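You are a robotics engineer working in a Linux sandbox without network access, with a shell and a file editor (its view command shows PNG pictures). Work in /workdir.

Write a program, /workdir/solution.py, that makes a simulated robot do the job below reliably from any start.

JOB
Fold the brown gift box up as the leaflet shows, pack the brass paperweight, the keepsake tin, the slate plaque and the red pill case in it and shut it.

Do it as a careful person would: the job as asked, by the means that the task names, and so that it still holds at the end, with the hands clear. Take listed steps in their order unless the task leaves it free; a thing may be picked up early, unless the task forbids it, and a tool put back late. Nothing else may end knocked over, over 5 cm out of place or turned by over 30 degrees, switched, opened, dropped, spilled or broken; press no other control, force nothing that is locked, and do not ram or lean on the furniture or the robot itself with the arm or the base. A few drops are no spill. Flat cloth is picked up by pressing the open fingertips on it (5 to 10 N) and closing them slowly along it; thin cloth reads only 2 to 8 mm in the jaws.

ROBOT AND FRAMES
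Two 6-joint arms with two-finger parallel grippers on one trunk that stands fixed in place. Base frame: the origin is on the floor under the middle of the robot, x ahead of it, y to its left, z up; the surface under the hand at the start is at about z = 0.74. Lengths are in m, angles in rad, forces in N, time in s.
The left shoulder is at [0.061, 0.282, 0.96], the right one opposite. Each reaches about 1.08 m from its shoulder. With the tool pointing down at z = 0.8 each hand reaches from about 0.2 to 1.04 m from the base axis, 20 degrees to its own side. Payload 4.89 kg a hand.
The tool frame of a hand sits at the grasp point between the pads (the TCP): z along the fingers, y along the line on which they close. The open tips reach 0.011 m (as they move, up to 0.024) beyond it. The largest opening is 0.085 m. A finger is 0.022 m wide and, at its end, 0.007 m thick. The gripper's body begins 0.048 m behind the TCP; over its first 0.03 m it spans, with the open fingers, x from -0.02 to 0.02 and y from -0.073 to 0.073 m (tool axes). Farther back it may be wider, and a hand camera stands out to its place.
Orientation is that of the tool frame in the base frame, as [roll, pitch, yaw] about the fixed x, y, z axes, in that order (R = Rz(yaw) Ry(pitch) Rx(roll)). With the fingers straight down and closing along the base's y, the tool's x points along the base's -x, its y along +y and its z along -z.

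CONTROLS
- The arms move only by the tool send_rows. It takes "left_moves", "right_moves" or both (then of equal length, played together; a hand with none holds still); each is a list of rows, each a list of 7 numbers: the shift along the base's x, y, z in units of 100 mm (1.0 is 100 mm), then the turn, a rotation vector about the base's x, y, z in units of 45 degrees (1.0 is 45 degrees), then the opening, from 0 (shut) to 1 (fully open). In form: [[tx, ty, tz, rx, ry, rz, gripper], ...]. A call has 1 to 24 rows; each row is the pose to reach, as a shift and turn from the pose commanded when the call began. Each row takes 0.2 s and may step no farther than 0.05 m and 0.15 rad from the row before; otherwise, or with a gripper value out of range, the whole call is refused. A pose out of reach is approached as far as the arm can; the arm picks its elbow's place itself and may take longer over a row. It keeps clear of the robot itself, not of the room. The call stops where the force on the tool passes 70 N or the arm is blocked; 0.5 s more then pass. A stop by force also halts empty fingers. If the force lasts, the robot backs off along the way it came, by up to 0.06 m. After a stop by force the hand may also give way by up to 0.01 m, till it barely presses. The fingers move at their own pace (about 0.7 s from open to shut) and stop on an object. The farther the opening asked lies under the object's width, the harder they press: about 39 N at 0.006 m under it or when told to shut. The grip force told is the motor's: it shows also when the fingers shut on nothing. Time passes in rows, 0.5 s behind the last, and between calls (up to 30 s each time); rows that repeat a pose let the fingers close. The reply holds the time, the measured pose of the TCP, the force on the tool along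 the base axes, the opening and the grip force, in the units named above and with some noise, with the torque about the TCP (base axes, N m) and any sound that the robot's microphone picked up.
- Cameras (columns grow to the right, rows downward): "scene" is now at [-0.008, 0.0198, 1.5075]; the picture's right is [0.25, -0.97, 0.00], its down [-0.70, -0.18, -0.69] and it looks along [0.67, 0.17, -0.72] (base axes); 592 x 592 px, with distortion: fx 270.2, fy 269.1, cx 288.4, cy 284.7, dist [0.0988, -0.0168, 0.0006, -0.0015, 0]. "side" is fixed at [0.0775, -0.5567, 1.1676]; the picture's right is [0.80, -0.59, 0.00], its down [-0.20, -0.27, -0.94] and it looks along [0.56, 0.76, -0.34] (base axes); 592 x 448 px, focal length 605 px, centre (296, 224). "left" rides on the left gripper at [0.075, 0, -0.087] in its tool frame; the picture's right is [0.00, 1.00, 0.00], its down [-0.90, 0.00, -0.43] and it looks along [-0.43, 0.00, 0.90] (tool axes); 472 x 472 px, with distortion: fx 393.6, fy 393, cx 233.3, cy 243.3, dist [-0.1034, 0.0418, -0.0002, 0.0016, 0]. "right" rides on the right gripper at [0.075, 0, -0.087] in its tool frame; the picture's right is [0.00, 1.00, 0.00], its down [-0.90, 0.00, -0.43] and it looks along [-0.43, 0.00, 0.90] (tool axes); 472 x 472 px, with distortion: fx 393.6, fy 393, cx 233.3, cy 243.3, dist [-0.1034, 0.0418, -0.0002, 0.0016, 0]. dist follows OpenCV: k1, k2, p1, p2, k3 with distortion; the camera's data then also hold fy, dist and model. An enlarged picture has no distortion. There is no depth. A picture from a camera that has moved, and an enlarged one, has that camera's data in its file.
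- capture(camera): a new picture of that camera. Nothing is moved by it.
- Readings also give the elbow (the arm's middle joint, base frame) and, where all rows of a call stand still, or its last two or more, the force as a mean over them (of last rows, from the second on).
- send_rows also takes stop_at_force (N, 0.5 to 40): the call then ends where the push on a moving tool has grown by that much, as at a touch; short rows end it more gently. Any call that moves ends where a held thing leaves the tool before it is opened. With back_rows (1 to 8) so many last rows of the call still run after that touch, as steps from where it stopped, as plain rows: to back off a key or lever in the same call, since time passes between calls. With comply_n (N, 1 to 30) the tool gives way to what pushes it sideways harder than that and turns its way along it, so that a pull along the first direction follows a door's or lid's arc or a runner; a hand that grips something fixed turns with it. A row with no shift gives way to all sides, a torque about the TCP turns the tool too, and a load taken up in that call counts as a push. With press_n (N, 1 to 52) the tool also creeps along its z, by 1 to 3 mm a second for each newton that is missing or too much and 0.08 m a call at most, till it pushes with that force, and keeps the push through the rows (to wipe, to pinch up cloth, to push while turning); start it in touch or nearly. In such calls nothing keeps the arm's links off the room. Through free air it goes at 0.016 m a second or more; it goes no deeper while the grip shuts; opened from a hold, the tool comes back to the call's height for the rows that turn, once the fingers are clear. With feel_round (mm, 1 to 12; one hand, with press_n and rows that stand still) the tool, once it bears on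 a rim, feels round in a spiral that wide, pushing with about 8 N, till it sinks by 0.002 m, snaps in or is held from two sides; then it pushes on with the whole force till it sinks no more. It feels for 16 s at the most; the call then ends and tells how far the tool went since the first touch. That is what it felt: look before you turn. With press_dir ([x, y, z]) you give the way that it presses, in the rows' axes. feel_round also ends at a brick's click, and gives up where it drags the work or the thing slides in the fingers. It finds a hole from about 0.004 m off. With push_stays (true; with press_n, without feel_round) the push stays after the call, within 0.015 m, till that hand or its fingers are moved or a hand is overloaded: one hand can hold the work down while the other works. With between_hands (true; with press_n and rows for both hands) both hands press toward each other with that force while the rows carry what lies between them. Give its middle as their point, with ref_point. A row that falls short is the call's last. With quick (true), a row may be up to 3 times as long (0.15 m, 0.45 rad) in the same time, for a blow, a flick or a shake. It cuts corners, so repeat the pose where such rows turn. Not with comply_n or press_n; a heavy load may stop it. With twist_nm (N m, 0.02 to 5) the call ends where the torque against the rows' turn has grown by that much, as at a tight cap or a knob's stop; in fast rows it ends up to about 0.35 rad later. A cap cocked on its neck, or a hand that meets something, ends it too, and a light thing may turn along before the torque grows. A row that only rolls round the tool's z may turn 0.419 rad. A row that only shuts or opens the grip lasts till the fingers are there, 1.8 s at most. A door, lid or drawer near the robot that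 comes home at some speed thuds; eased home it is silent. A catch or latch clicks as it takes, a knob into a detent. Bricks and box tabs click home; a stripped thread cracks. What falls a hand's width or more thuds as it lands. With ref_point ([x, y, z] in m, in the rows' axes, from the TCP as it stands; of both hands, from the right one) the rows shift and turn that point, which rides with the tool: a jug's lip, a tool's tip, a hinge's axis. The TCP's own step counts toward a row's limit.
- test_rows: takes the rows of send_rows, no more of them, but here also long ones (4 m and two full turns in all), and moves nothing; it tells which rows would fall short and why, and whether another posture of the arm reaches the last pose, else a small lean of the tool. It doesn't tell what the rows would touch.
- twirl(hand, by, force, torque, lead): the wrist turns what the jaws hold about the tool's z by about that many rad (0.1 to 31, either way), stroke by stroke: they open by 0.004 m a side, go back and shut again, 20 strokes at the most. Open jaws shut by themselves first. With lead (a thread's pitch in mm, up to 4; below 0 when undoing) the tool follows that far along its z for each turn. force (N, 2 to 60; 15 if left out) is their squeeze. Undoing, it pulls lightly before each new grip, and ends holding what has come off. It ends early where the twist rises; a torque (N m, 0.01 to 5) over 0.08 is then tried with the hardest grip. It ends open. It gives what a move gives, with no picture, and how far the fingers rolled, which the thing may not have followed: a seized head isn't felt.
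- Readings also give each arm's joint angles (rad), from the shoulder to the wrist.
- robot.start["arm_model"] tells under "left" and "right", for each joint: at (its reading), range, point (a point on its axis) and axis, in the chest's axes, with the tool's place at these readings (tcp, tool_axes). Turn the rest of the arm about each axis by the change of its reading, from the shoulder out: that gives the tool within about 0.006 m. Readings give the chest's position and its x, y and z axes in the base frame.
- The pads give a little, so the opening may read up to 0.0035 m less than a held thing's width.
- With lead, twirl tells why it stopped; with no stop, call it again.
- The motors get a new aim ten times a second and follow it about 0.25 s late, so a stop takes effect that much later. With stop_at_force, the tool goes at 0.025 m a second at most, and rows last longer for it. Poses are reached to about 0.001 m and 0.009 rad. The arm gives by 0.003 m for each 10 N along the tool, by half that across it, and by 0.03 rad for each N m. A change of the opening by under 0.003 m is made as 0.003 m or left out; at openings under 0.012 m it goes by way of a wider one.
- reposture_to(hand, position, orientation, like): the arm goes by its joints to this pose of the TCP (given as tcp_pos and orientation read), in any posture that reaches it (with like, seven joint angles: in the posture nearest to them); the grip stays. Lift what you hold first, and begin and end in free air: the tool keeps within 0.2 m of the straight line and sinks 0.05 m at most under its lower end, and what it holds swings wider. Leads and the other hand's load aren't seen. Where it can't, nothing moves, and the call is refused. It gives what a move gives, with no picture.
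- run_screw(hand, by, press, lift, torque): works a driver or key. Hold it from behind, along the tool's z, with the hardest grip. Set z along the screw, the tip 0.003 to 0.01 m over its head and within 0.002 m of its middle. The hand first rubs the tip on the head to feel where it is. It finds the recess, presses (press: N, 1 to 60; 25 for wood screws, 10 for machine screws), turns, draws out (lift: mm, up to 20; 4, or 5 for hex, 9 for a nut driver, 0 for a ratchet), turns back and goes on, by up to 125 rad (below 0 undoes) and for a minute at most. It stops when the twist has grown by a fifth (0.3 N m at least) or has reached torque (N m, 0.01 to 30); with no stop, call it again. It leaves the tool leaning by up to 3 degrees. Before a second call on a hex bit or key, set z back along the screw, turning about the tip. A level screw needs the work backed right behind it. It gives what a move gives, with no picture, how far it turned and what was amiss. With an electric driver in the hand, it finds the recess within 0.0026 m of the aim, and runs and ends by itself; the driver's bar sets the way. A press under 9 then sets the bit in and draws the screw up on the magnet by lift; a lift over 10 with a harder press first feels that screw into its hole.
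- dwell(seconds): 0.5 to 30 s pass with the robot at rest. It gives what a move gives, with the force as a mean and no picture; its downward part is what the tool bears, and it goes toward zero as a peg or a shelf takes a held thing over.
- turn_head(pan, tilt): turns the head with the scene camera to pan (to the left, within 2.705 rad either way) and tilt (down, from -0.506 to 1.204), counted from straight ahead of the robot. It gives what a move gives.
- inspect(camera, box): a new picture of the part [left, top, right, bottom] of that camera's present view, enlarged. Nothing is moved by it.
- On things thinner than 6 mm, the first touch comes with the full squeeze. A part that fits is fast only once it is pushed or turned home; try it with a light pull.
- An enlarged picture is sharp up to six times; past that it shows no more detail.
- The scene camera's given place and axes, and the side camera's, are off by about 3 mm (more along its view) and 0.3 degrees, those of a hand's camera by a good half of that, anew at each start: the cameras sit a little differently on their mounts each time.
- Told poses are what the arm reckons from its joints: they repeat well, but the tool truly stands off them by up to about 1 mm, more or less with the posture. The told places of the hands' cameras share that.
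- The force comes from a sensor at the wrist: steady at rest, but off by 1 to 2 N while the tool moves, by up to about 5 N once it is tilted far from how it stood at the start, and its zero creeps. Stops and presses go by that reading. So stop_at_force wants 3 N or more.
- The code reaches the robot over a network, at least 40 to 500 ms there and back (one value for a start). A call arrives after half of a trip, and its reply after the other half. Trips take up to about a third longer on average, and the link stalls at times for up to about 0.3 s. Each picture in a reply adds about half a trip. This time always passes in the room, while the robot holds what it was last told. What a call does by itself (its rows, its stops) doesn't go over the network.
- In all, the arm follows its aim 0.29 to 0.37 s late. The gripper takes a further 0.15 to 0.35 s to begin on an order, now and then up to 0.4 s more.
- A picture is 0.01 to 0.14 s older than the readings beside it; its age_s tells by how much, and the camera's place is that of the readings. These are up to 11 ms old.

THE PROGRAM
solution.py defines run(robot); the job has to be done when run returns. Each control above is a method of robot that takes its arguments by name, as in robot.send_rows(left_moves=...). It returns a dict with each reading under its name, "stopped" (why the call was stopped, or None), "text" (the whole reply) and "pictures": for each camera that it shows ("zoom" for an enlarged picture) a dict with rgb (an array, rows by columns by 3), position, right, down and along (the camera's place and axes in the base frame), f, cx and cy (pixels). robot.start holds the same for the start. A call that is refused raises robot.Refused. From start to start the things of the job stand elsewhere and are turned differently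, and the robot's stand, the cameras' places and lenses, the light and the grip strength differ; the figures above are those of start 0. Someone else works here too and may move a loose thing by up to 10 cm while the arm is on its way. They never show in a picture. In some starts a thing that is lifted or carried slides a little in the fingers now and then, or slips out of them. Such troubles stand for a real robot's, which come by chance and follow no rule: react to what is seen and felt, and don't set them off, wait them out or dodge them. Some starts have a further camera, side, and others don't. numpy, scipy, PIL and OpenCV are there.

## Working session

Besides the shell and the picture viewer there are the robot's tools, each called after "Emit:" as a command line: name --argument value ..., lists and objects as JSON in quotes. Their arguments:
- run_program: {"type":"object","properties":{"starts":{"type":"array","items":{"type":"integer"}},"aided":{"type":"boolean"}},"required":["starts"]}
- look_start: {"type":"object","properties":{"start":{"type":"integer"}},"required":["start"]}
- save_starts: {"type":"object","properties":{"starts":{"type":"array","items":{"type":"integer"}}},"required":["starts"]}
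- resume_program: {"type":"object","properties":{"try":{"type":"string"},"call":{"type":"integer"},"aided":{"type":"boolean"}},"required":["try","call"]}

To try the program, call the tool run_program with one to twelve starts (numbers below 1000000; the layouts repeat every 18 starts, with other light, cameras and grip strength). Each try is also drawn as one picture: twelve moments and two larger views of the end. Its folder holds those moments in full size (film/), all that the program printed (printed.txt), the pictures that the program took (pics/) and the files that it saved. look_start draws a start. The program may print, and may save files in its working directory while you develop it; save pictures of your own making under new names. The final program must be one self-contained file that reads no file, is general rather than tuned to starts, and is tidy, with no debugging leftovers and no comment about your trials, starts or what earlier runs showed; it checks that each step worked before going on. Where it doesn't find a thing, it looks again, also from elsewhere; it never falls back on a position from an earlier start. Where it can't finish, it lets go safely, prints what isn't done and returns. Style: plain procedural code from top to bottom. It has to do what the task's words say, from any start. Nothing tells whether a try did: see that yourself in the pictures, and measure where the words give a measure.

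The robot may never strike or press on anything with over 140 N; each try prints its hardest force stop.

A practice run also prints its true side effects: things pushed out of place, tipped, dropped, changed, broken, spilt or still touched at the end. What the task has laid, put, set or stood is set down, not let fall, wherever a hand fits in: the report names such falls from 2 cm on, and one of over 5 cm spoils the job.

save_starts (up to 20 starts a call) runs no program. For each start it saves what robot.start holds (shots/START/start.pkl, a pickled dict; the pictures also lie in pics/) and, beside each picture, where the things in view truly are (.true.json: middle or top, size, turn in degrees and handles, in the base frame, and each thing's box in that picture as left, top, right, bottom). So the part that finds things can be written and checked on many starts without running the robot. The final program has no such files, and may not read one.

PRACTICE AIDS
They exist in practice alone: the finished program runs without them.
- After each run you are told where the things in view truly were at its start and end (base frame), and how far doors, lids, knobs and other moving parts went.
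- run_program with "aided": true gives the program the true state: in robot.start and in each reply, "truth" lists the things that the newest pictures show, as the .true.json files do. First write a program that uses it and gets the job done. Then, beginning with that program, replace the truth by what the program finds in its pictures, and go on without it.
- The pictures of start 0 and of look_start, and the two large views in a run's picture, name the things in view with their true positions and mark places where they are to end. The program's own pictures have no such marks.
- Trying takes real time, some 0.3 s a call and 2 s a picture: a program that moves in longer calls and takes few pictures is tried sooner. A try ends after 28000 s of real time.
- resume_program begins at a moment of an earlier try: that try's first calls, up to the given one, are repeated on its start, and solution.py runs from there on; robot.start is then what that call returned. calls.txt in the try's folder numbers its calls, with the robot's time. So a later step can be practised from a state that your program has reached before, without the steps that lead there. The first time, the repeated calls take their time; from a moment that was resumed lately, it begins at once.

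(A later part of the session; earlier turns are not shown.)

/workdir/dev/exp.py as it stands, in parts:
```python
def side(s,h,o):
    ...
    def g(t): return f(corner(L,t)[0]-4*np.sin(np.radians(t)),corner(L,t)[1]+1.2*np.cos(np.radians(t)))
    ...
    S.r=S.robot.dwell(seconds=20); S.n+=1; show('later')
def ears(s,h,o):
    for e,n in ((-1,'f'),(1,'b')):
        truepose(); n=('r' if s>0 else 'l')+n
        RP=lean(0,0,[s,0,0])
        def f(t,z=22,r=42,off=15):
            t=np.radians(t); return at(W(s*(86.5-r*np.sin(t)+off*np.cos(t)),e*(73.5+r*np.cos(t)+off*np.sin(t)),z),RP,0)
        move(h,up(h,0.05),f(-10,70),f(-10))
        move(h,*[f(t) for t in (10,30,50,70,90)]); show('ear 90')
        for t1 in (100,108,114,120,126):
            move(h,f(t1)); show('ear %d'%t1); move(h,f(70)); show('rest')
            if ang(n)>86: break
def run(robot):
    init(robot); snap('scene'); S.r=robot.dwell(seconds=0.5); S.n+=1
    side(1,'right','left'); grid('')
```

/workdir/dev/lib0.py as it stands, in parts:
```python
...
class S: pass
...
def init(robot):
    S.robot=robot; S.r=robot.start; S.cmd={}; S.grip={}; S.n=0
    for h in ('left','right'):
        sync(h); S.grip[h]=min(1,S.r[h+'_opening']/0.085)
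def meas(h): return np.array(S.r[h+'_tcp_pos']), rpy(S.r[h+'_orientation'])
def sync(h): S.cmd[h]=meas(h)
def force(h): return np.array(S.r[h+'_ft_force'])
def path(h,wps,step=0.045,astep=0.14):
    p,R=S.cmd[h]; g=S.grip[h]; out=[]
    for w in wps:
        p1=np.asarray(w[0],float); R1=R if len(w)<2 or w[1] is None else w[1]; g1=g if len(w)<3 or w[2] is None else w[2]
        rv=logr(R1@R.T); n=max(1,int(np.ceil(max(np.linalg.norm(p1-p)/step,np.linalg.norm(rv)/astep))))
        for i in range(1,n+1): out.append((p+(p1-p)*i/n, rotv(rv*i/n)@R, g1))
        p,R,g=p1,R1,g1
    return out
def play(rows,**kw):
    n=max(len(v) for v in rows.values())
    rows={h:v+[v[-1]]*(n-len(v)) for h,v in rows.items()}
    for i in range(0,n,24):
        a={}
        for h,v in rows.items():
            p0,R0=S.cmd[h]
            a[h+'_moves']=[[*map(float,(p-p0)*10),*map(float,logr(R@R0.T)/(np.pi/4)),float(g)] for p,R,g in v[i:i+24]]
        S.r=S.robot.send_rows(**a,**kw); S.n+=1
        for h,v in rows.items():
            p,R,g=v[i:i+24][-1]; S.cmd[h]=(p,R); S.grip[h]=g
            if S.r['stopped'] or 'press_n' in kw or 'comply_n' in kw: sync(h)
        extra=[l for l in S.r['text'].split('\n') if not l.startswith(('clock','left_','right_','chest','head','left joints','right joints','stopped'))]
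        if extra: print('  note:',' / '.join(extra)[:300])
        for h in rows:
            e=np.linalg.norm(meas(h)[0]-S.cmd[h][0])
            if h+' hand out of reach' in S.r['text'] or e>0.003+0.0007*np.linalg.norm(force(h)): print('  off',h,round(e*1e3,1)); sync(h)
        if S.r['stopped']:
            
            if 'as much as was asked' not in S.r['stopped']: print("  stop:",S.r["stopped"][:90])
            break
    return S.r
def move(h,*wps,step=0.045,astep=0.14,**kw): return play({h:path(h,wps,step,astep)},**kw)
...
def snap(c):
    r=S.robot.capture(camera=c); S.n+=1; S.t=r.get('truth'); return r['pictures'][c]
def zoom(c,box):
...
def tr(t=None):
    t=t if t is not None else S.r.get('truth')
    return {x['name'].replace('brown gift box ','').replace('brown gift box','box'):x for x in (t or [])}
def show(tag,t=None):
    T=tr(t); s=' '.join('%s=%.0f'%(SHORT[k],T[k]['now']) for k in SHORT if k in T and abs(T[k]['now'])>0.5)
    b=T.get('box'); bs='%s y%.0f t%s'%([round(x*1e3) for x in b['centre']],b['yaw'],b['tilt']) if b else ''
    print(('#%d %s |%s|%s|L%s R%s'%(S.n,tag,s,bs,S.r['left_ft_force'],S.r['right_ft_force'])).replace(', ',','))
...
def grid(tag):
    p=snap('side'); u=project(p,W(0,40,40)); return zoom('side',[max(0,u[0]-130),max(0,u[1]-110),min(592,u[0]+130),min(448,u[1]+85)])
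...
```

View /tmp/a.png

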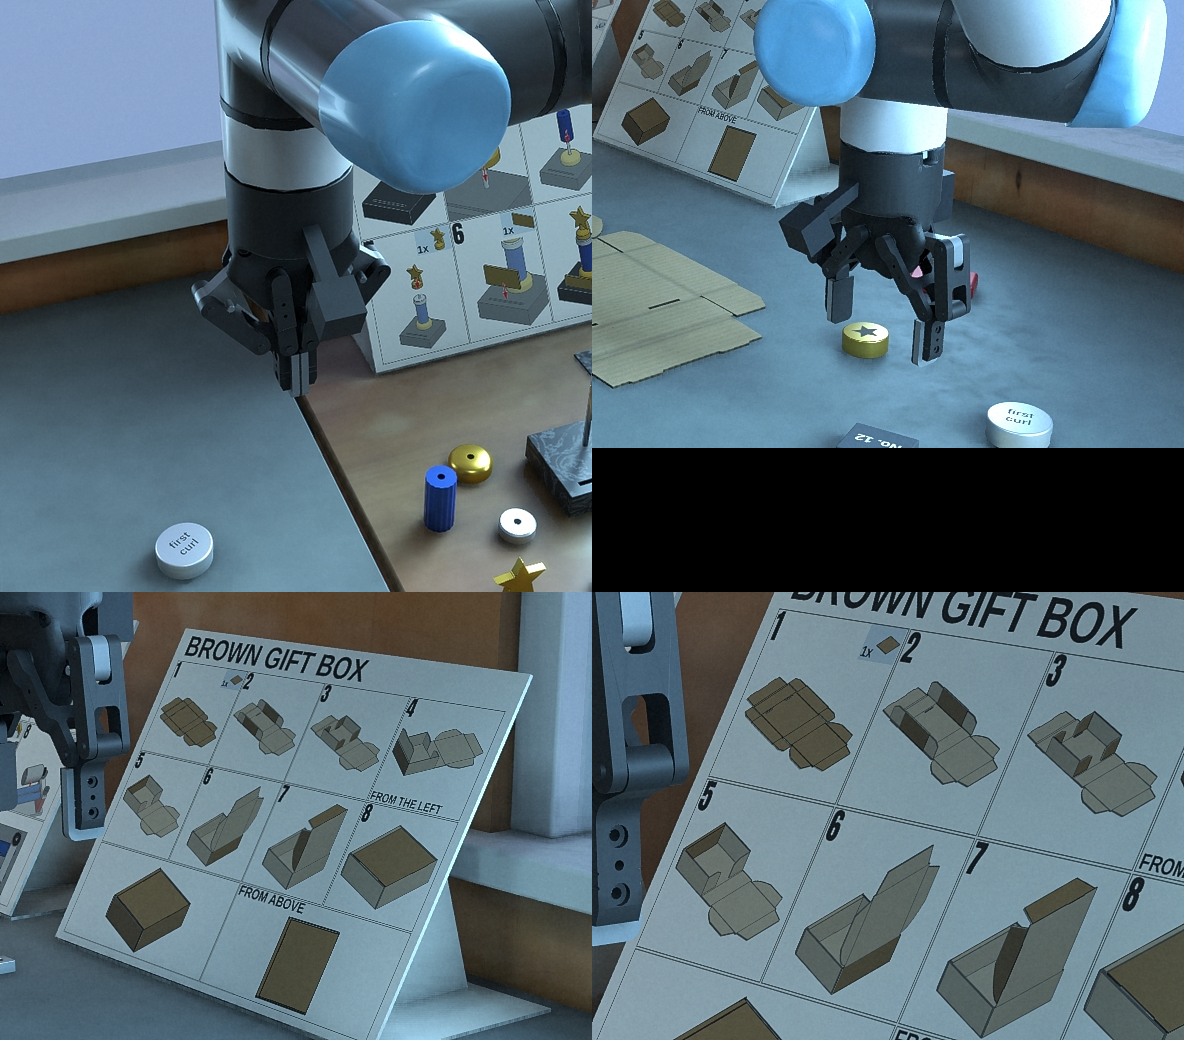

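```bash
cd /workdir; python3 - <<'E'
s=open('dev/exp.py').read()
a=s.index("    cur=90\n"); b=s.index("def ears")
s=s[:a]+'''    t1=126
    for wait in (0,5,15,30,60):
        move(h,*[g(t) for t in np.linspace(90,t1,int((t1-90)/12)+2)]); show('push %d'%t1)
        while wait: dwell(min(wait,30)); wait-=min(wait,30); show('waited')
        move(h,*[g(t) for t in np.linspace(t1,90,int((t1-90)/12)+2)],f(30,L-6)); show('rest')
    for i in range(3): dwell(20); show('later')
'''+s[b:]
s=s.replace("side(1,'right','left'); grid('')","side(1,'right','left'); grid(''); ears(1,'right','left'); grid('')")
open('dev/exp.py','w').write(s)
open('dev/lib0.py','a').write("def dwell(t):\n    S.r=S.robot.dwell(seconds=t); S.n+=1\n")
E
cat dev/lib0.py dev/exp.py > solution.py
```

```text
(no output)
```

Emit:
run_program --starts '[2]' --aided true

```text
start 2: the program ran to its end; ended at 246 s after 58 calls; force stops 1, the hardest at 70 N; side effects: gift box is still touched; gift box right back ear is still touched; picture: runs/017_start2/film.png
truly, at the start (base frame, m): brown gift box middle [0.534, 0.083, 0.741], turned -95.0 degrees; brass paperweight middle [0.603, -0.203, 0.748], turned 76.0 degrees; brown gift box inside top [0.536, 0.082, 0.743], turned -95.0 degrees; keepsake tin middle [0.497, -0.188, 0.749], turned -98.0 degrees; slate plaque middle [0.695, -0.197, 0.748], turned -159.0 degrees; red pill case middle [0.77, -0.308, 0.748], turned -66.0 degrees; brown gift box left back ear middle [0.644, 0.186, 0.741], turned to 0.0 degrees (shut 90.0, open 0.0); brown gift box left lid wing middle [0.744, 0.167, 0.741], turned to 0.0 degrees (shut 90.0, open 0.0); brown gift box back wall middle [0.636, 0.074, 0.741], turned to -0.0 degrees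 (shut 90.0, open 0.0); brown gift box lid middle [0.732, 0.066, 0.741], turned to 0.0 degrees (shut 90.0, open 0.0); blue column middle [0.598, -0.51, 0.767], turned -90.0 degrees; brown gift box left side middle [0.543, 0.194, 0.741], turned to -0.0 degrees (shut 90.0, open 0.0); brown gift box lid flap middle [0.825, 0.059, 0.741], turned to 0.0 degrees (shut 90.0, open 0.0); gold star middle [0.488, -0.53, 0.77], turned -90.0 degrees; brown gift box right lid wing middle [0.727, -0.035, 0.741], turned to 0.0 degrees (shut 90.0, open 0.0); brown gift box right back ear middle [0.626, -0.037, 0.741], turned to 0.0 degrees (shut 90.0, open 0.0)
truly, at the end (base frame, m): brown gift box middle [0.596, 0.097, 0.742], turned -87.0 degrees; brass paperweight middle [0.603, -0.203, 0.748], turned 76.0 degrees; brown gift box inside top [0.597, 0.097, 0.743], turned -87.0 degrees; keepsake tin middle [0.497, -0.188, 0.749], turned -98.0 degrees; slate plaque middle [0.695, -0.197, 0.748], turned -159.0 degrees; red pill case middle [0.77, -0.308, 0.748], turned -66.0 degrees; brown gift box right back ear middle [0.701, 0.034, 0.759], turned to -0.4 degrees (shut 90.0, open 0.0); brown gift box front wall middle [0.494, 0.092, 0.742], turned to -0.3 degrees (shut 90.0, open 0.0); brown gift box back wall middle [0.698, 0.102, 0.741], turned to 0.3 degrees (shut 90.0, open 0.0); brown gift box wall top middle [0.465, 0.091, 0.742], turned to -0.1 degrees (shut 90.0, open 0.0); brown gift box left front ear middle [0.488, 0.204, 0.743], turned to 0.4 degrees (shut 90.0, open 0.0); brown gift box left side middle [0.59, 0.209, 0.742], turned to 0.1 degrees (shut 90.0, open 0.0); brown gift box inner wall middle [0.436, 0.089, 0.742], turned to 0.8 degrees (shut 90.0, open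 0.0); brown gift box right front ear middle [0.497, 0.022, 0.763], turned to -8.2 degrees (shut 90.0, open 0.0); brown gift box right side middle [0.599, 0.029, 0.759], turned to 137.6 degrees (shut 90.0, open 0.0); brown gift box lid middle [0.795, 0.106, 0.742], turned to 0.0 degrees (shut 90.0, open 0.0)
truly, parts that move: brown gift box left back ear turns from 90 (shut) to 0 (open) degrees: 0 at the start, 0 to 0.2 on the way, 0.2 at the end; brown gift box left lid wing turns from 90 (shut) to 0 (open) degrees: 0 at the start, 0 to 0 on the way, 0 at the end; brown gift box back wall turns from 90 (shut) to 0 (open) degrees: -0 at the start, -1.4 to 2.1 on the way, 0.3 at the end; brown gift box lid turns from 90 (shut) to 0 (open) degrees: 0 at the start, 0 to 0 on the way, 0 at the end; brown gift box left side turns from 90 (shut) to 0 (open) degrees: -0 at the start, -0 to 0.1 on the way, 0.1 at the end; brown gift box lid flap turns from 90 (shut) to 0 (open) degrees: 0 at the start, 0 to 0 on the way, 0 at the end; brown gift box right lid wing turns from 90 (shut) to 0 (open) degrees: 0 at the start, 0 to 0.1 on the way, 0.1 at the end; brown gift box right back ear turns from 90 (shut) to 0 (open) degrees: 0 at the start, -8.8 to 0 on the way, -0.4 at the end
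.1,1.3,2.5] R[-3.7,-3.3,3.8]
  note: stops so far: 1, the hardest at 70 N
#38 rest |RS=91 rf=10 lf=1 rb=-1|[571,106,741] y-100 t0|L[-1.7,1.3,3.4] R[0.3,-0.4,0.3]
  note: stops so far: 1, the hardest at 70 N
#39 ear 114 |RS=91 rf=48 lf=1 rb=-1|[574,108,741] y-99 t0|L[-0.1,0.3,1.7] R[-1.5,-1.0,-0.5]
  note: stops so far: 1, the hardest at 70 N
#40 rest |RS=80 rf=21 lf=1 rb=-1|[574,108,741] y-99 t0|L[-1.3,1.0,3.3] R[0.0,-0.1,0.0]
  note: stops so far: 1, the hardest at 70 N
#41 ear 120 |RS=87 rf=42 lf=1 rb=-1|[584,112,741] y-93 t0|L[-0.1,0.5,2.3] R[-2.9,0.9,3.2]
  note: stops so far: 1, the hardest at 70 N
#42 rest |RS=80 rf=21 lf=1 rb=-1|[584,113,741] y-93 t0|L[-1.4,0.6,2.7] R[0.3,-0.5,-0.1]
  note: stops so far: 1, the hardest at 70 N
#43 ear 126 |RS=76 rf=38 lf=1 rb=-1|[604,105,742] y-90 t0|L[-0.5,-0.7,2.4] R[-2.9,0.8,1.3]
  note: stops so far: 1, the hardest at 70 N
#44 rest |RS=76 rf=21 lf=1 rb=-1|[604,105,742] y-90 t0|L[-2.2,0.5,2.9] R[0.0,-0.2,-0.3]
  note: stops so far: 1, the hardest at 70 N
  note: stops so far: 1, the hardest at 70 N
#46 ear 90 |RS=138 I=1 rf=-8 lf=1|[590,106,741] y-87 t0|L[-3.1,1.9,4.8] R[9.9,-6.6,25.5]
  note: stops so far: 1, the hardest at 70 N
#47 ear 100 |RS=138 I=1 rf=-8 lf=1|[589,107,741] y-87 t0|L[-3.1,1.7,3.3] R[11.2,-4.2,23.6]
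  note: stops so far: 1, the hardest at 70 N
#48 rest |RS=138 I=1 rf=-7 lf=1|[598,102,742] y-87 t0|L[-0.5,0.3,3.7] R[-11.4,3.5,26.0]
  note: stops so far: 1, the hardest at 70 N
#49 ear 108 |RS=138 I=1 rf=-8 lf=1 rb=-1|[589,106,741] y-87 t0|L[-2.6,1.1,3.1] R[11.5,-3.0,23.3]
  note: stops so far: 1, the hardest at 70 N
#50 rest |RS=138 I=1 rf=-8 lf=1 rb=-1|[599,102,742] y-87 t0|L[-0.3,0.1,5.4] R[-11.8,3.6,25.6]
  note: stops so far: 1, the hardest at 70 N
#51 ear 114 |RS=139 I=1 rf=-9 lf=1 rb=-2|[587,105,741] y-88 t0|L[-3.6,1.5,3.7] R[11.1,-2.6,23.6]
  note: stops so far: 1, the hardest at 70 N
#52 rest |RS=138 I=1 rf=-9 lf=1 rb=-1|[595,101,742] y-87 t0|L[-0.1,0.3,5.9] R[-11.1,2.7,25.8]
  note: stops so far: 1, the hardest at 70 N
#53 ear 120 |RS=138 I=1 rf=-8|[578,107,741] y-89 t0|L[-2.3,1.0,3.2] R[11.6,-1.9,23.7]
  note: stops so far: 1, the hardest at 70 N
#54 rest |RS=138 I=1 rf=-8|[595,101,742] y-88 t0|L[-0.1,0.3,2.7] R[-9.7,3.2,25.6]
  note: stops so far: 1, the hardest at 70 N
#55 ear 126 |RS=138 I=1 rf=-8 rb=-1|[575,105,741] y-89 t0|L[-3.5,1.5,4.0] R[11.1,-2.9,23.3]
  note: stops so far: 1, the hardest at 70 N
#56 rest |RS=138 I=1 rf=-8|[595,97,742] y-87 t0|L[0.0,-0.4,2.4] R[-10.1,3.3,25.9]
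```

```bash
cd /workdir; cat $(ls -d runs/*|tail -1)/printed.txt
```

```text
#6 held ||[534,82,741] y-95 t0|L[-4.2,0.4,29.2] R[0.1,-0.5,0.0]
#10 first |RS=36|[534,85,741] y-95 t0|L[-4.6,7.1,31.5] R[-1.5,-12.0,3.4]
#11 rest |RS=13|[534,85,741] y-95 t0|L[-4.8,7.2,31.5] R[0.0,-0.1,0.0]
#12 at90 |RS=91|[534,85,741] y-95 t0|L[-4.5,6.5,31.9] R[1.2,-4.1,-0.9]
#13 push 126 |RS=125|[534,85,741] y-95 t0|L[-4.7,6.2,32.0] R[1.4,-3.2,1.6]
#14 rest |RS=64|[534,85,741] y-95 t0|L[-4.3,6.0,31.6] R[0.1,0.1,-0.3]
#15 push 126 |RS=126|[534,85,741] y-95 t0|L[-4.6,6.0,31.6] R[-0.6,-3.0,1.2]
#16 waited |RS=126|[534,85,741] y-95 t0|L[-3.9,5.7,31.7] R[-0.7,-2.5,1.4]
#17 rest |RS=73|[534,85,741] y-95 t0|L[-4.3,6.2,31.9] R[0.0,0.5,-0.3]
#18 push 126 |RS=126|[534,85,741] y-95 t0|L[-3.8,5.6,31.6] R[-1.4,-2.8,1.2]
#19 waited |RS=126|[535,85,741] y-95 t0|L[-3.3,4.8,31.3] R[-1.0,-3.0,1.0]
#20 rest |RS=75|[535,85,741] y-95 t0|L[-3.4,5.3,31.7] R[-0.1,0.1,-0.4]
#21 push 126 |RS=126|[535,85,741] y-95 t0|L[-3.4,4.8,31.7] R[-0.3,-3.4,0.7]
#22 waited |RS=127|[535,85,741] y-95 t0|L[-2.5,4.3,31.3] R[-0.1,-3.4,0.4]
#23 rest |RS=75|[535,85,741] y-95 t0|L[-2.5,4.5,31.5] R[-0.1,-0.1,-0.1]
#24 push 126 |RS=126|[535,85,741] y-95 t0|L[-2.4,4.0,31.1] R[-1.2,-3.3,0.5]
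#25 waited |RS=127|[535,85,741] y-95 t0|L[-2.2,3.7,31.2] R[-0.6,-3.6,0.4]
#26 waited |RS=127|[535,84,741] y-95 t0|L[-1.8,3.6,31.1] R[-0.4,-3.5,0.7]
#27 rest |RS=75|[535,84,741] y-95 t0|L[-1.8,3.1,31.5] R[-0.1,0.1,0.2]
#28 later |RS=75|[535,84,741] y-95 t0|L[-1.5,2.1,31.3] R[-0.3,0.0,0.3]
#29 later |RS=75|[535,84,741] y-95 t0|L[-1.6,2.0,31.5] R[-0.5,0.2,0.4]
#30 later |RS=75|[535,84,741] y-95 t0|L[-1.7,1.6,31.7] R[-0.2,-0.1,0.4]
  note: stops so far: 1, the hardest at 70 N
  stop: stopped in row 7 (right hand): the force on the tool passed its limit at 70 N (the reading
  note: stops so far: 1, the hardest at 70 N
#34 ear 90 |F=1 B=-1 RS=139 rf=-2 lf=1 rb=-9|[556,96,743] y-95 t1|L[0.3,1.4,3.1] R[-14.6,-7.9,33.5]
  note: stops so far: 1, the hardest at 70 N
#35 ear 100 |F=1 B=-1 RS=139 rf=-2 lf=1 rb=-9|[565,100,743] y-95 t1|L[-0.8,1.8,3.9] R[-11.3,-2.6,30.3]
  note: stops so far: 1, the hardest at 70 N
#36 rest |F=1 B=-1 RS=138 rf=-2 lf=1 rb=-8|[558,94,743] y-96 t1|L[-3.4,-0.1,4.4] R[4.0,-7.1,21.2]
  note: stops so far: 1, the hardest at 70 N
#37 ear 108 |RS=134 lf=1 rb=-1|[572,106,742] y-100 t0|L[-0.1,1.3,2.5] R[-3.7,-3.3,3.8]
  note: stops so far: 1, the hardest at 70 N
#38 rest |RS=91 rf=10 lf=1 rb=-1|[571,106,741] y-100 t0|L[-1.7,1.3,3.4] R[0.3,-0.4,0.3]
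  note: stops so far: 1, the hardest at 70 N
#39 ear 114 |RS=91 rf=48 lf=1 rb=-1|[574,108,741] y-99 t0|L[-0.1,0.3,1.7] R[-1.5,-1.0,-0.5]
  note: stops so far: 1, the hardest at 70 N
#40 rest |RS=80 rf=21 lf=1 rb=-1|[574,108,741] y-99 t0|L[-1.3,1.0,3.3] R[0.0,-0.1,0.0]
  note: stops so far: 1, the hardest at 70 N
#41 ear 120 |RS=87 rf=42 lf=1 rb=-1|[584,112,741] y-93 t0|L[-0.1,0.5,2.3] R[-2.9,0.9,3.2]
  note: stops so far: 1, the hardest at 70 N
#42 rest |RS=80 rf=21 lf=1 rb=-1|[584,113,741] y-93 t0|L[-1.4,0.6,2.7] R[0.3,-0.5,-0.1]
  note: stops so far: 1, the hardest at 70 N
#43 ear 126 |RS=76 rf=38 lf=1 rb=-1|[604,105,742] y-90 t0|L[-0.5,-0.7,2.4] R[-2.9,0.8,1.3]
  note: stops so far: 1, the hardest at 70 N
#44 rest |RS=76 rf=21 lf=1 rb=-1|[604,105,742] y-90 t0|L[-2.2,0.5,2.9] R[0.0,-0.2,-0.3]
  note: stops so far: 1, the hardest at 70 N
  note: stops so far: 1, the hardest at 70 N
#46 ear 90 |RS=138 I=1 rf=-8 lf=1|[590,106,741] y-87 t0|L[-3.1,1.9,4.8] R[9.9,-6.6,25.5]
  note: stops so far: 1, the hardest at 70 N
#47 ear 100 |RS=138 I=1 rf=-8 lf=1|[589,107,741] y-87 t0|L[-3.1,1.7,3.3] R[11.2,-4.2,23.6]
  note: stops so far: 1, the hardest at 70 N
#48 rest |RS=138 I=1 rf=-7 lf=1|[598,102,742] y-87 t0|L[-0.5,0.3,3.7] R[-11.4,3.5,26.0]
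  note: stops so far: 1, the hardest at 70 N
#49 ear 108 |RS=138 I=1 rf=-8 lf=1 rb=-1|[589,106,741] y-87 t0|L[-2.6,1.1,3.1] R[11.5,-3.0,23.3]
  note: stops so far: 1, the hardest at 70 N
#50 rest |RS=138 I=1 rf=-8 lf=1 rb=-1|[599,102,742] y-87 t0|L[-0.3,0.1,5.4] R[-11.8,3.6,25.6]
  note: stops so far: 1, the hardest at 70 N
#51 ear 114 |RS=139 I=1 rf=-9 lf=1 rb=-2|[587,105,741] y-88 t0|L[-3.6,1.5,3.7] R[11.1,-2.6,23.6]
  note: stops so far: 1, the hardest at 70 N
#52 rest |RS=138 I=1 rf=-9 lf=1 rb=-1|[595,101,742] y-87 t0|L[-0.1,0.3,5.9] R[-11.1,2.7,25.8]
  note: stops so far: 1, the hardest at 70 N
#53 ear 120 |RS=138 I=1 rf=-8|[578,107,741] y-89 t0|L[-2.3,1.0,3.2] R[11.6,-1.9,23.7]
  note: stops so far: 1, the hardest at 70 N
#54 rest |RS=138 I=1 rf=-8|[595,101,742] y-88 t0|L[-0.1,0.3,2.7] R[-9.7,3.2,25.6]
  note: stops so far: 1, the hardest at 70 N
#55 ear 126 |RS=138 I=1 rf=-8 rb=-1|[575,105,741] y-89 t0|L[-3.5,1.5,4.0] R[11.1,-2.9,23.3]
  note: stops so far: 1, the hardest at 70 N
#56 rest |RS=138 I=1 rf=-8|[595,97,742] y-87 t0|L[0.0,-0.4,2.4] R[-10.1,3.3,25.9]
```

```bash
cd /workdir
cat > dev/sim.py <<'E'
"""Rough offline model (own design aid): blank + two floating grippers, API subset of the robot."""
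import numpy as np, mujoco, cv2
from scipy.spatial.transform import Rotation as Rot
LONG={'F':'front wall','B':'back wall','RS':'right side','LS':'left side','T':'wall top','I':'inner wall','rf':'right front ear','lf':'left front ear','rb':'right back ear','lb':'left back ear','L':'lid','FL':'lid flap','rw':'right lid wing','lw':'left lid wing'}
def rect(a,b,c,d): return [(a,c),(b,c),(b,d),(a,d)]
def mir(P,a,b): return [(a*x,b*y) for x,y in P]
ear=[(88.8,74),(134.5,74),(134.5,112.5),(125,132.5),(88.8,132.5)]
wing=[(82.5,135),(100,146),(114,162),(123.8,181.5),(123.8,247),(82.5,263)]
POLY={None:[rect(-86,86,-68,76),rect(-86,86,-76,-72.3),rect(-29,29,-72.3,-68),rect(65.5,86,-72.3,-68),rect(-86,-65.5,-72.3,-68)],
 'RS':[rect(87,136.3,-73.5,73.5)],'LS':[rect(-136.3,-87,-73.5,73.5)],'rb':[ear],'rf':[mir(ear,1,-1)],'lb':[mir(ear,-1,1)],'lf':[mir(ear,-1,-1)],
 'F':[rect(-87.2,87.2,-128,-77)],'T':[rect(-83,83,-134.7,-128.3)],'I':[[(-82.5,-135.3),(82.5,-135.3),(80.3,-182.3),(-80.3,-182.3)],rect(30.5,64,-185.4,-182.3),rect(-64,-30.5,-185.4,-182.3)],
 'B':[rect(-86,86,77,128)],'L':[rect(-82,82,128.3,270)],'FL':[[(-76.5,270.6),(76.5,270.6),(76.5,295),(65,312.5),(-65,312.5),(-76.5,295)]],'rw':[wing],'lw':[mir(wing,-1,1)]}
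HINGE={'RS':(None,(86.5,0),(1,0),148),'LS':(None,(-86.5,0),(-1,0),148),'F':(None,(0,-76.5),(0,-1),173),'B':(None,(0,76.5),(0,1),172),
 'rf':('RS',(112,-73.5),(0,-1),46),'rb':('RS',(112,73.5),(0,1),46),'lf':('LS',(-112,-73.5),(0,-1),46),'lb':('LS',(-112,73.5),(0,1),46),
 'T':('F',(0,-128),(0,-1),166),'I':('T',(0,-135),(0,-1),165),'L':('B',(0,128),(0,1),164),'FL':('L',(0,270.3),(0,1),153),'rw':('L',(82,201),(1,0),128),'lw':('L',(-82,201),(-1,0),128)}
def fm(a): return ' '.join('%.6g'%x for x in np.ravel(a))
def build(c,yaw,items,mu):
    meshes=[]
    def mesh(V,extra=''):
        n='m%d'%len(meshes); meshes.append('<mesh name="%s" vertex="%s"/>'%(n,fm(np.array(V)*1e-3))); return '<geom type="mesh" mesh="%s" %s/>'%(n,extra)
    def box(lo,hi,extra=''):
        lo=np.array(lo)*1e-3; hi=np.array(hi)*1e-3; return '<geom type="box" pos="%s" size="%s" %s/>'%(fm((lo+hi)/2),fm(abs(hi-lo)/2),extra)
    def panel(n):
        s=''
        for P in POLY[n]:
            a=np.array(P,float)
            if len(P)==4 and len(set(a[:,0]))==2: s+=box([*a.min(0),0],[*a.max(0),3],'class="card"')
            else: s+=mesh([(x,y,z) for x,y in P for z in (0,3)],'class="card"')
        for k,(par,p,e,L) in HINGE.items():
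            if par==n: s+='<body name="%s"><joint name="%s" pos="%s" axis="%s" armature="%g" damping="%g" frictionloss="%g"/>%s</body>'%(k,k,fm(np.array([*p,1.5])*1e-3),fm([e[1],-e[0],0]),2e-4*L/148,0.01*L/148,0.004*L/148,panel(k))
        return s
    def hand(h):
        s='<body name="%s"><joint type="free" name="%s"/><inertial pos="0 0 0" mass="2" diaginertia=".02 .02 .02"/>'%(h,h)
        G='class="hand"'
        s+=mesh([(x,y,z) for x,y,z in [(a*18,b*22,-63) for a in(-1,1) for b in(-1,1)]+[(a*30,b*38,-85) for a in(-1,1) for b in(-1,1)]+[(a*33,b*33,-140) for a in(-1,1) for b in(-1,1)]],G)
        s+='<geom type="cylinder" pos="0 0 -.22" size=".042 .08" %s/>'%G+box([30,-15,-120],[60,15,-100],G)+'<geom type="box" pos=".08 0 -.099" euler="0 -25 0" size=".022 .022 .013" %s/>'%G
        for k,sg in (('a',1),('b',-1)):
            f=lambda V:[(x,sg*y,z-138.2) for x,y,z in V]
            sx=lambda V:[(a*x,y,z) for x,y,z in V for a in(-1,1)]
            s+='<body><joint name="%s%s" pos="%s" axis="%d 0 0" armature=".005" damping=".3"/>'%(h,k,fm(np.array([0,sg*13.2,60.9-138.2])*1e-3),sg)
            s+=mesh(f(sx([(19.5,8,64),(19.5,17,56),(19.5,46,109.5),(19.5,55,108),(19.5,55,101)])),G+' density="500"')
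            s+='<body><joint name="%s%s2" pos="%s" axis="%d 0 0" armature=".002" damping=".02"/>'%(h,k,fm(np.array([0,sg*50.2,104.9-138.2])*1e-3),sg)
            s+=box(*f([(-11,42.7,111.9),(11,49.7,149.4)]),G+' density="500"')
            s+=mesh(f(sx([(7,49.7,146.5),(7,55,146.5),(13.5,45,103),(13.5,45,110),(13.5,73,102),(13.5,72,94)])),G+' density="500"')
            s+=mesh(f(sx([(10,62,98),(10,73,98),(10,66,50),(10,56,50)])),G+' density="100"')
            s+='</body></body>'
        return s+'</body>'
    w='<geom type="plane" size="2 2 .1" pos="0 0 .74" friction=".4" contype="1" conaffinity="7"/>'
    w+='<body name="box" pos="%s" euler="0 0 %g"><freejoint/>%s</body>'%(fm([*c,.74]),np.degrees(yaw),panel(None))
    w+=hand('left')+hand('right')
    for n,(p,sz,ms) in items.items():
        w+='<body name="%s" pos="%s"><freejoint/><geom type="%s" size="%s" mass="%g" friction=".4" contype="2" conaffinity="7"/></body>'%(n,fm(p),'box' if len(sz)==3 else 'cylinder',fm(sz),ms)
    eq=''.join('<joint joint1="%s%s2" joint2="%s%s" polycoef="0 -1 0 0 0" solref=".004 1" solimp=".99 .999 .001"/>'%(h,k,h,k) for h in('left','right') for k in 'ab')
    eq+=''.join('<joint joint1="%sa" joint2="%sb" solref=".004 1" solimp=".99 .999 .001"/>'%(h,h) for h in('left','right'))
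    act=''.join('<position joint="%sa" kp="60" forcerange="-4.4 4.4"/>'%h for h in('left','right'))
    return '''<mujoco><option timestep=".001" integrator="implicitfast" cone="elliptic" impratio="10"/>
<default><geom solref=".004 1" solimp=".97 .995 .0005"/><default class="card"><geom density="170" friction=".4" contype="2" conaffinity="7"/></default>
<default class="hand"><geom friction="%g" contype="4" conaffinity="3"/></default></default><asset>%s</asset><worldbody>%s</worldbody><equality>%s</equality><actuator>%s</actuator></mujoco>'''%(mu,''.join(meshes),w,eq,act)
def gq(g): return np.arctan2(37,44)-np.arcsin((37-42.7*(1-g))/57.5)
class Refused(Exception): pass
class Robot:
    Refused=Refused
    def __init__(s,c=(.53,.1),yaw=-np.pi/2,items={},mu=.6,stiff=1,keep=.6,pre=None):
        s.m=m=mujoco.MjModel.from_xml_string(build(c,yaw,items,mu)); s.d=d=mujoco.MjData(m); s.items=items; s.keep=keep
        s.N=list(HINGE); s.j=np.array([m.joint(n).id for n in s.N]); s.qa=m.jnt_qposadr[s.j]; s.len=np.array([HINGE[n][3] for n in s.N])/148*stiff
        s.mx=np.zeros(14); s.creep=np.zeros(14); s.cmd={}; s.g={}; s.t=0; s.F={}; s.hit=set(); s.film=[]; s.fmax=0
        for i,n in enumerate(s.N):
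            if pre and n in pre: s.mx[i]=np.radians(pre[n]); s.creep[i]=1; d.qpos[s.qa[i]]=keep*s.mx[i]
        for h,p in (('left',[.56,.29,.98]),('right',[.63,-.2,1.07])):
            a=m.joint(h).qposadr[0]; d.qpos[a:a+3]=p; d.qpos[a+3:a+7]=[0,0,1,0]; s.cmd[h]=(np.array(p),Rot.from_quat([0,1,0,0])); s.g[h]=1; s.F[h]=np.zeros(3)
        s.aim={h:(s.cmd[h][0].copy(),s.cmd[h][1]) for h in s.cmd}; s.gnow=dict(s.g)
        s.hb={h:m.body(h).id for h in s.cmd}; s.ha={h:m.joint(h).qposadr[0] for h in s.cmd}; s.hv={h:m.joint(h).dofadr[0] for h in s.cmd}
        for h in s.cmd: m.dof_damping[s.hv[h]:s.hv[h]+3]=100; m.dof_damping[s.hv[h]+3:s.hv[h]+6]=1.2
        mujoco.mj_forward(m,d); s.adv(.3); s.start=s.reply()
    def crease(s,dt):
        q=s.d.qpos[s.qa]; s.mx=np.maximum(s.mx,q); y=np.radians(14)
        s.creep+=(1-s.creep)*(1-np.exp(-dt/3.5))*((q>.9*s.mx)&(s.mx>y))
        q0=s.keep*np.maximum(0,s.mx-y*(1-s.creep)); tau=np.interp(s.mx,np.radians([14,40,92,125]),[.28,.28,.2,.15])
        s.m.qpos_spring[s.qa]=q0; s.m.jnt_stiffness[s.j]=s.len*tau/np.maximum(y,s.mx-s.keep*np.maximum(0,s.mx-y))
    def adv(s,T,goal=None,stop=None):
        m,d=s.m,s.d; n=int(round(T/.005)); goal=goal or s.aim; tr={}
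        for h in s.cmd:
            p0,R0=s.aim[h]; p1,R1=goal[h]; t=np.arange(1,n+1)[:,None]/n
            tr[h]=(p0+(p1-p0)*t,(Rot.from_rotvec((R1*R0.inv()).as_rotvec()*t)*R0).as_quat()[:,[3,0,1,2]])
        e=np.zeros(3); w=np.zeros(3)
        for i in range(n):
            for k,h in enumerate(s.cmd):
                a=s.ha[h]; F=(tr[h][0][i]-d.qpos[a:a+3])*[2600,2600,3000]; mujoco.mju_subQuat(e,tr[h][1][i],d.qpos[a+3:a+7]); mujoco.mju_rotVecQuat(w,e,d.qpos[a+3:a+7])
                s.F[h]=-F+100*d.qvel[s.hv[h]:s.hv[h]+3]; d.xfrc_applied[s.hb[h],:3]=F+[0,0,9.81*m.body_subtreemass[s.hb[h]]]; d.xfrc_applied[s.hb[h],3:]=w*33
                s.gnow[h]+=np.clip(s.g[h]-s.gnow[h],-.007,.007); d.ctrl[k]=gq(s.gnow[h])
            if i%4==0: s.crease(.02)
            mujoco.mj_step(m,d,5); s.t+=.005
            if i%8==0:
                f=max(np.linalg.norm(s.F[h]) for h in s.cmd); s.fmax=max(s.fmax,f)
                if f>70 or (stop and any(np.linalg.norm(s.F[h]-stop[1][h])>stop[0] for h in stop[1])):
                    s.aim={h:(tr[h][0][i],Rot.from_quat(tr[h][1][i][[1,2,3,0]])) for h in s.cmd}; return 'limit' if f>70 else 'as much as was asked'
        s.aim=dict(goal)
    def reply(s,stopped=None):
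        d=s.d; r={'stopped':stopped,'text':'','clock':s.t,'pictures':{}}
        for h in s.cmd:
            r[h+'_tcp_pos']=d.xpos[s.hb[h]].copy(); r[h+'_orientation']=Rot.from_matrix(d.xmat[s.hb[h]].reshape(3,3)).as_euler('xyz'); r[h+'_ft_force']=np.round(s.F[h],1)
            q=d.joint(h+'a').qpos[0]; r[h+'_opening']=2e-3*(57.5*np.sin(np.arctan2(37,44)-q)+5.7); r[h+'_finger_force']=0
        R=d.body('box').xmat.reshape(3,3)
        T=[dict(name='brown gift box',centre=list(d.body('box').xpos+R[:,2]*.0015),yaw=np.degrees(np.arctan2(R[1,0],R[0,0])),tilt=round(np.degrees(np.arccos(min(1,R[2,2])))))]
        T+=[dict(name='brown gift box '+LONG[n],now=np.degrees(d.qpos[s.qa[i]]),pivot=list(d.xanchor[s.j[i]])) for i,n in enumerate(s.N)]
        T+=[dict(name=n,centre=list(d.body(n).xpos),yaw=0) for n in s.items]
        r['truth']=T; return r
    def send_rows(s,left_moves=None,right_moves=None,stop_at_force=None,**kw):
        rows={h:v for h,v in (('left',left_moves),('right',right_moves)) if v}; st=None; f0={h:s.F[h].copy() for h in rows}
        for i in range(len(next(iter(rows.values())))):
            goal=dict(s.aim); T=.2
            for h,v in rows.items():
                r=np.array(v[i]); goal[h]=(s.cmd[h][0]+r[:3]*.1,Rot.from_rotvec(r[3:6]*np.pi/4)*s.cmd[h][1]); dist=np.linalg.norm(goal[h][0]-s.aim[h][0])
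                assert dist<.0501 and (goal[h][1]*s.aim[h][1].inv()).magnitude()<.42
                if dist<1e-6: T=max(T,abs(r[6]-s.gnow[h])*.72)
                s.g[h]=r[6]
                if stop_at_force: T=max(T,dist/.025)
            st=s.adv(T,goal,stop_at_force and (stop_at_force,f0))
            if st: break
        if st=='limit': s.aim={h:(s.d.xpos[s.hb[h]].copy(),s.aim[h][1]) for h in s.cmd}
        s.cmd=dict(s.aim); s.adv(.3); s.crease(.6); return s.reply(st)
    def dwell(s,seconds): s.crease(seconds); s.adv(.2); return s.reply()
    def capture(s,camera): r=s.reply(); r['pictures']={camera:None}; return r
    def contacts(s):
        out={}; f=np.zeros(6)
        for i,c in enumerate(s.d.contact):
            n=[s.m.body(s.m.geom_bodyid[g]).name or 'f.'+s.m.body(s.m.body_rootid[s.m.geom_bodyid[g]]).name[0]+str(g-s.m.body_geomadr[s.m.geom_bodyid[g]] if s.m.body_geomnum[s.m.geom_bodyid[g]]>1 else 'L') for g in c.geom]
            if 'world' in n and not any(x.startswith(('f.','left','right')) for x in n): continue
            mujoco.mj_contactForce(s.m,s.d,i,f); k='-'.join(sorted(n)); out[k]=out.get(k,0)+f[0]
        return ' '.join('%s:%.0f'%kv for kv in out.items() if kv[1]>.5)
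    def draw(s,label='',view=(-60,25),at=(0,0,40),scale=1.1,size=(330,260)):
        """z-buffered orthographic sketch; view = azimuth, elevation in the box frame"""
        m,d=s.m,s.d; from scipy.spatial import ConvexHull
        R=d.body('box').xmat.reshape(3,3); B=Rot.from_euler('z',np.arctan2(R[1,0],R[0,0])); az,el=np.radians(view)
        n=B.apply([np.cos(az)*np.cos(el),np.sin(az)*np.cos(el),np.sin(el)]); rt=B.apply([-np.sin(az),np.cos(az),0]); up=np.cross(n,rt); o=d.body('box').xpos+B.apply(at)*1e-3
        img=np.full((size[1],size[0],3),235,np.uint8); Z=np.full(img.shape[:2],-1e9); Y,X=np.mgrid[:size[1],:size[0]]
        for g in range(1,m.ngeom):
            if m.geom_type[g]==7: i=m.geom_dataid[g]; V=m.mesh_vert[m.mesh_vertadr[i]:m.mesh_vertadr[i]+m.mesh_vertnum[i]]
            elif m.geom_type[g]==6: V=np.array([(a,b,c) for a in(-1,1) for b in(-1,1) for c in(-1,1)])*m.geom_size[g]
            else: V=np.array([(np.cos(a)*m.geom_size[g][0],np.sin(a)*m.geom_size[g][0],c*m.geom_size[g][1]) for a in np.arange(12)*np.pi/6 for c in(-1,1)])
            V=(V@d.geom_xmat[g].reshape(3,3).T+d.geom_xpos[g]-o)*1e3*scale; Q=np.c_[V@rt+size[0]/2,size[1]/2-V@up,V@n]; H=ConvexHull(Q)
            root=m.body(m.body_rootid[m.geom_bodyid[g]]).name; col=np.array({'box':(110,170+(m.geom_bodyid[g]%3)*20,230),'left':(200,130,110),'right':(120,170,120)}.get(root,(80,80,220)))
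            for t,e in zip(H.simplices,H.equations):
                if e[2]<.02: continue
                M=np.zeros(Z.shape,np.uint8); cv2.fillConvexPoly(M,np.round(Q[t,:2]*16).astype(np.int32),1,8,4); k=np.nonzero(M)
                z=np.clip(-(e[0]*k[1]+e[1]*k[0]+e[3])/e[2],Q[t,2].min(),Q[t,2].max()); ok=z>Z[k]; k=(k[0][ok],k[1][ok]); Z[k]=z[ok]; img[k]=col*(.45+.5*abs(e[:3]@[.3,-.6,.74]))
        cv2.putText(img,label,(3,12),0,.42,(0,0,0),1); s.film.append(img); return img
    def sheet(s,path='/tmp/a.png',cols=4):
        f=s.film+[s.film[0]*0]*(-len(s.film)%cols); cv2.imwrite(path,np.vstack([np.hstack(f[i:i+cols]) for i in range(0,len(f),cols)]))
E
cat > /tmp/t.py <<'E'
import sys,time; sys.path.insert(0,'/workdir/dev')
import sim
exec(open('/workdir/dev/lib0.py').read()); exec(open('/workdir/dev/exp.py').read())
r=sim.Robot(); t=time.time(); init(r); side(1,'right','left'); print(time.time()-t,r.t); r.draw(); r.sheet(cols=1)
E
python3 /tmp/t.py
```

```text
  note: 
  note: 
  note: 
  note: 
#4 held ||[530,100,741] y-90 t0|L[ 5.3  0.  41.4] R[-0.  0. -0.]
  note: 
  note: 
  note: 
  note: 
#8 first |RS=37|[530,101,741] y-90 t0|L[ 3.7  1.9 41.4] R[ -0.2 -14.3   3.9]
  note: 
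#9 rest |RS=17|[530,101,741] y-90 t0|L[ 3.5  1.8 41.4] R[-0. -0. -0.]
  note: 
#10 at90 |RS=93|[530,101,741] y-90 t0|L[ 2.9  1.9 41.4] R[-0.1 -4.8 -0.4]
  note: 
#11 push 126 |RS=124 rf=-5 rb=-6|[530,101,741] y-90 t0|L[ 2.5  1.8 41.4] R[-0.1 -9.5  3.8]
  note: 
#12 rest |RS=74|[530,101,741] y-90 t0|L[ 2.2  1.7 41.4] R[ 0. -0. -0.]
  note: 
#13 push 126 |RS=124 rf=-5 rb=-6|[530,101,741] y-90 t0|L[ 2.   1.6 41.4] R[-0.1 -8.9  4.6]
#14 waited |RS=124 rf=-5 rb=-6|[530,101,741] y-90 t0|L[ 2.   1.6 41.4] R[-0.1 -8.8  4.6]
  note: 
#15 rest |RS=75|[530,101,741] y-90 t0|L[ 1.7  1.4 41.4] R[ 0. -0. -0.]
  note: 
#16 push 126 |RS=124 rf=-5 rb=-6|[530,101,741] y-90 t0|L[ 1.5  1.4 41.4] R[-0.1 -8.7  4.7]
#17 waited |RS=124 rf=-5 rb=-6|[530,101,741] y-90 t0|L[ 1.5  1.4 41.4] R[-0.1 -8.7  4.7]
  note: 
#18 rest |RS=75|[530,101,741] y-90 t0|L[ 1.3  1.3 41.4] R[ 0. -0. -0.]
  note: 
#19 push 126 |RS=124 rf=-5 rb=-6|[530,101,741] y-90 t0|L[ 1.2  1.2 41.4] R[-0.1 -8.7  4.7]
#20 waited |RS=124 rf=-5 rb=-6|[530,101,741] y-90 t0|L[ 1.1  1.2 41.4] R[-0.1 -8.6  4.7]
  note: 
#21 rest |RS=75|[530,101,741] y-90 t0|L[ 1.   1.1 41.4] R[ 0. -0. -0.]
  note: 
#22 push 126 |RS=124 rf=-5 rb=-6|[530,101,741] y-90 t0|L[ 0.9  1.1 41.4] R[-0.1 -8.6  4.7]
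#23 waited |RS=124 rf=-5 rb=-6|[530,101,741] y-90 t0|L[ 0.9  1.1 41.4] R[-0.1 -8.5  4.7]
#24 waited |RS=124 rf=-5 rb=-6|[530,101,741] y-90 t0|L[ 0.9  1.1 41.4] R[-0.1 -8.5  4.7]
  note: 
#25 rest |RS=75|[530,101,741] y-90 t0|L[ 0.8  1.  41.4] R[ 0. -0. -0.]
#26 later |RS=75|[530,101,741] y-90 t0|L[ 0.7  1.  41.4] R[ 0. -0. -0.]
#27 later |RS=75|[530,101,741] y-90 t0|L[ 0.7  1.  41.4] R[ 0. -0. -0.]
#28 later |RS=75|[530,101,741] y-90 t0|L[ 0.7  1.  41.4] R[-0.  0. -0.]
6.112212896347046 27.099999999998893
```

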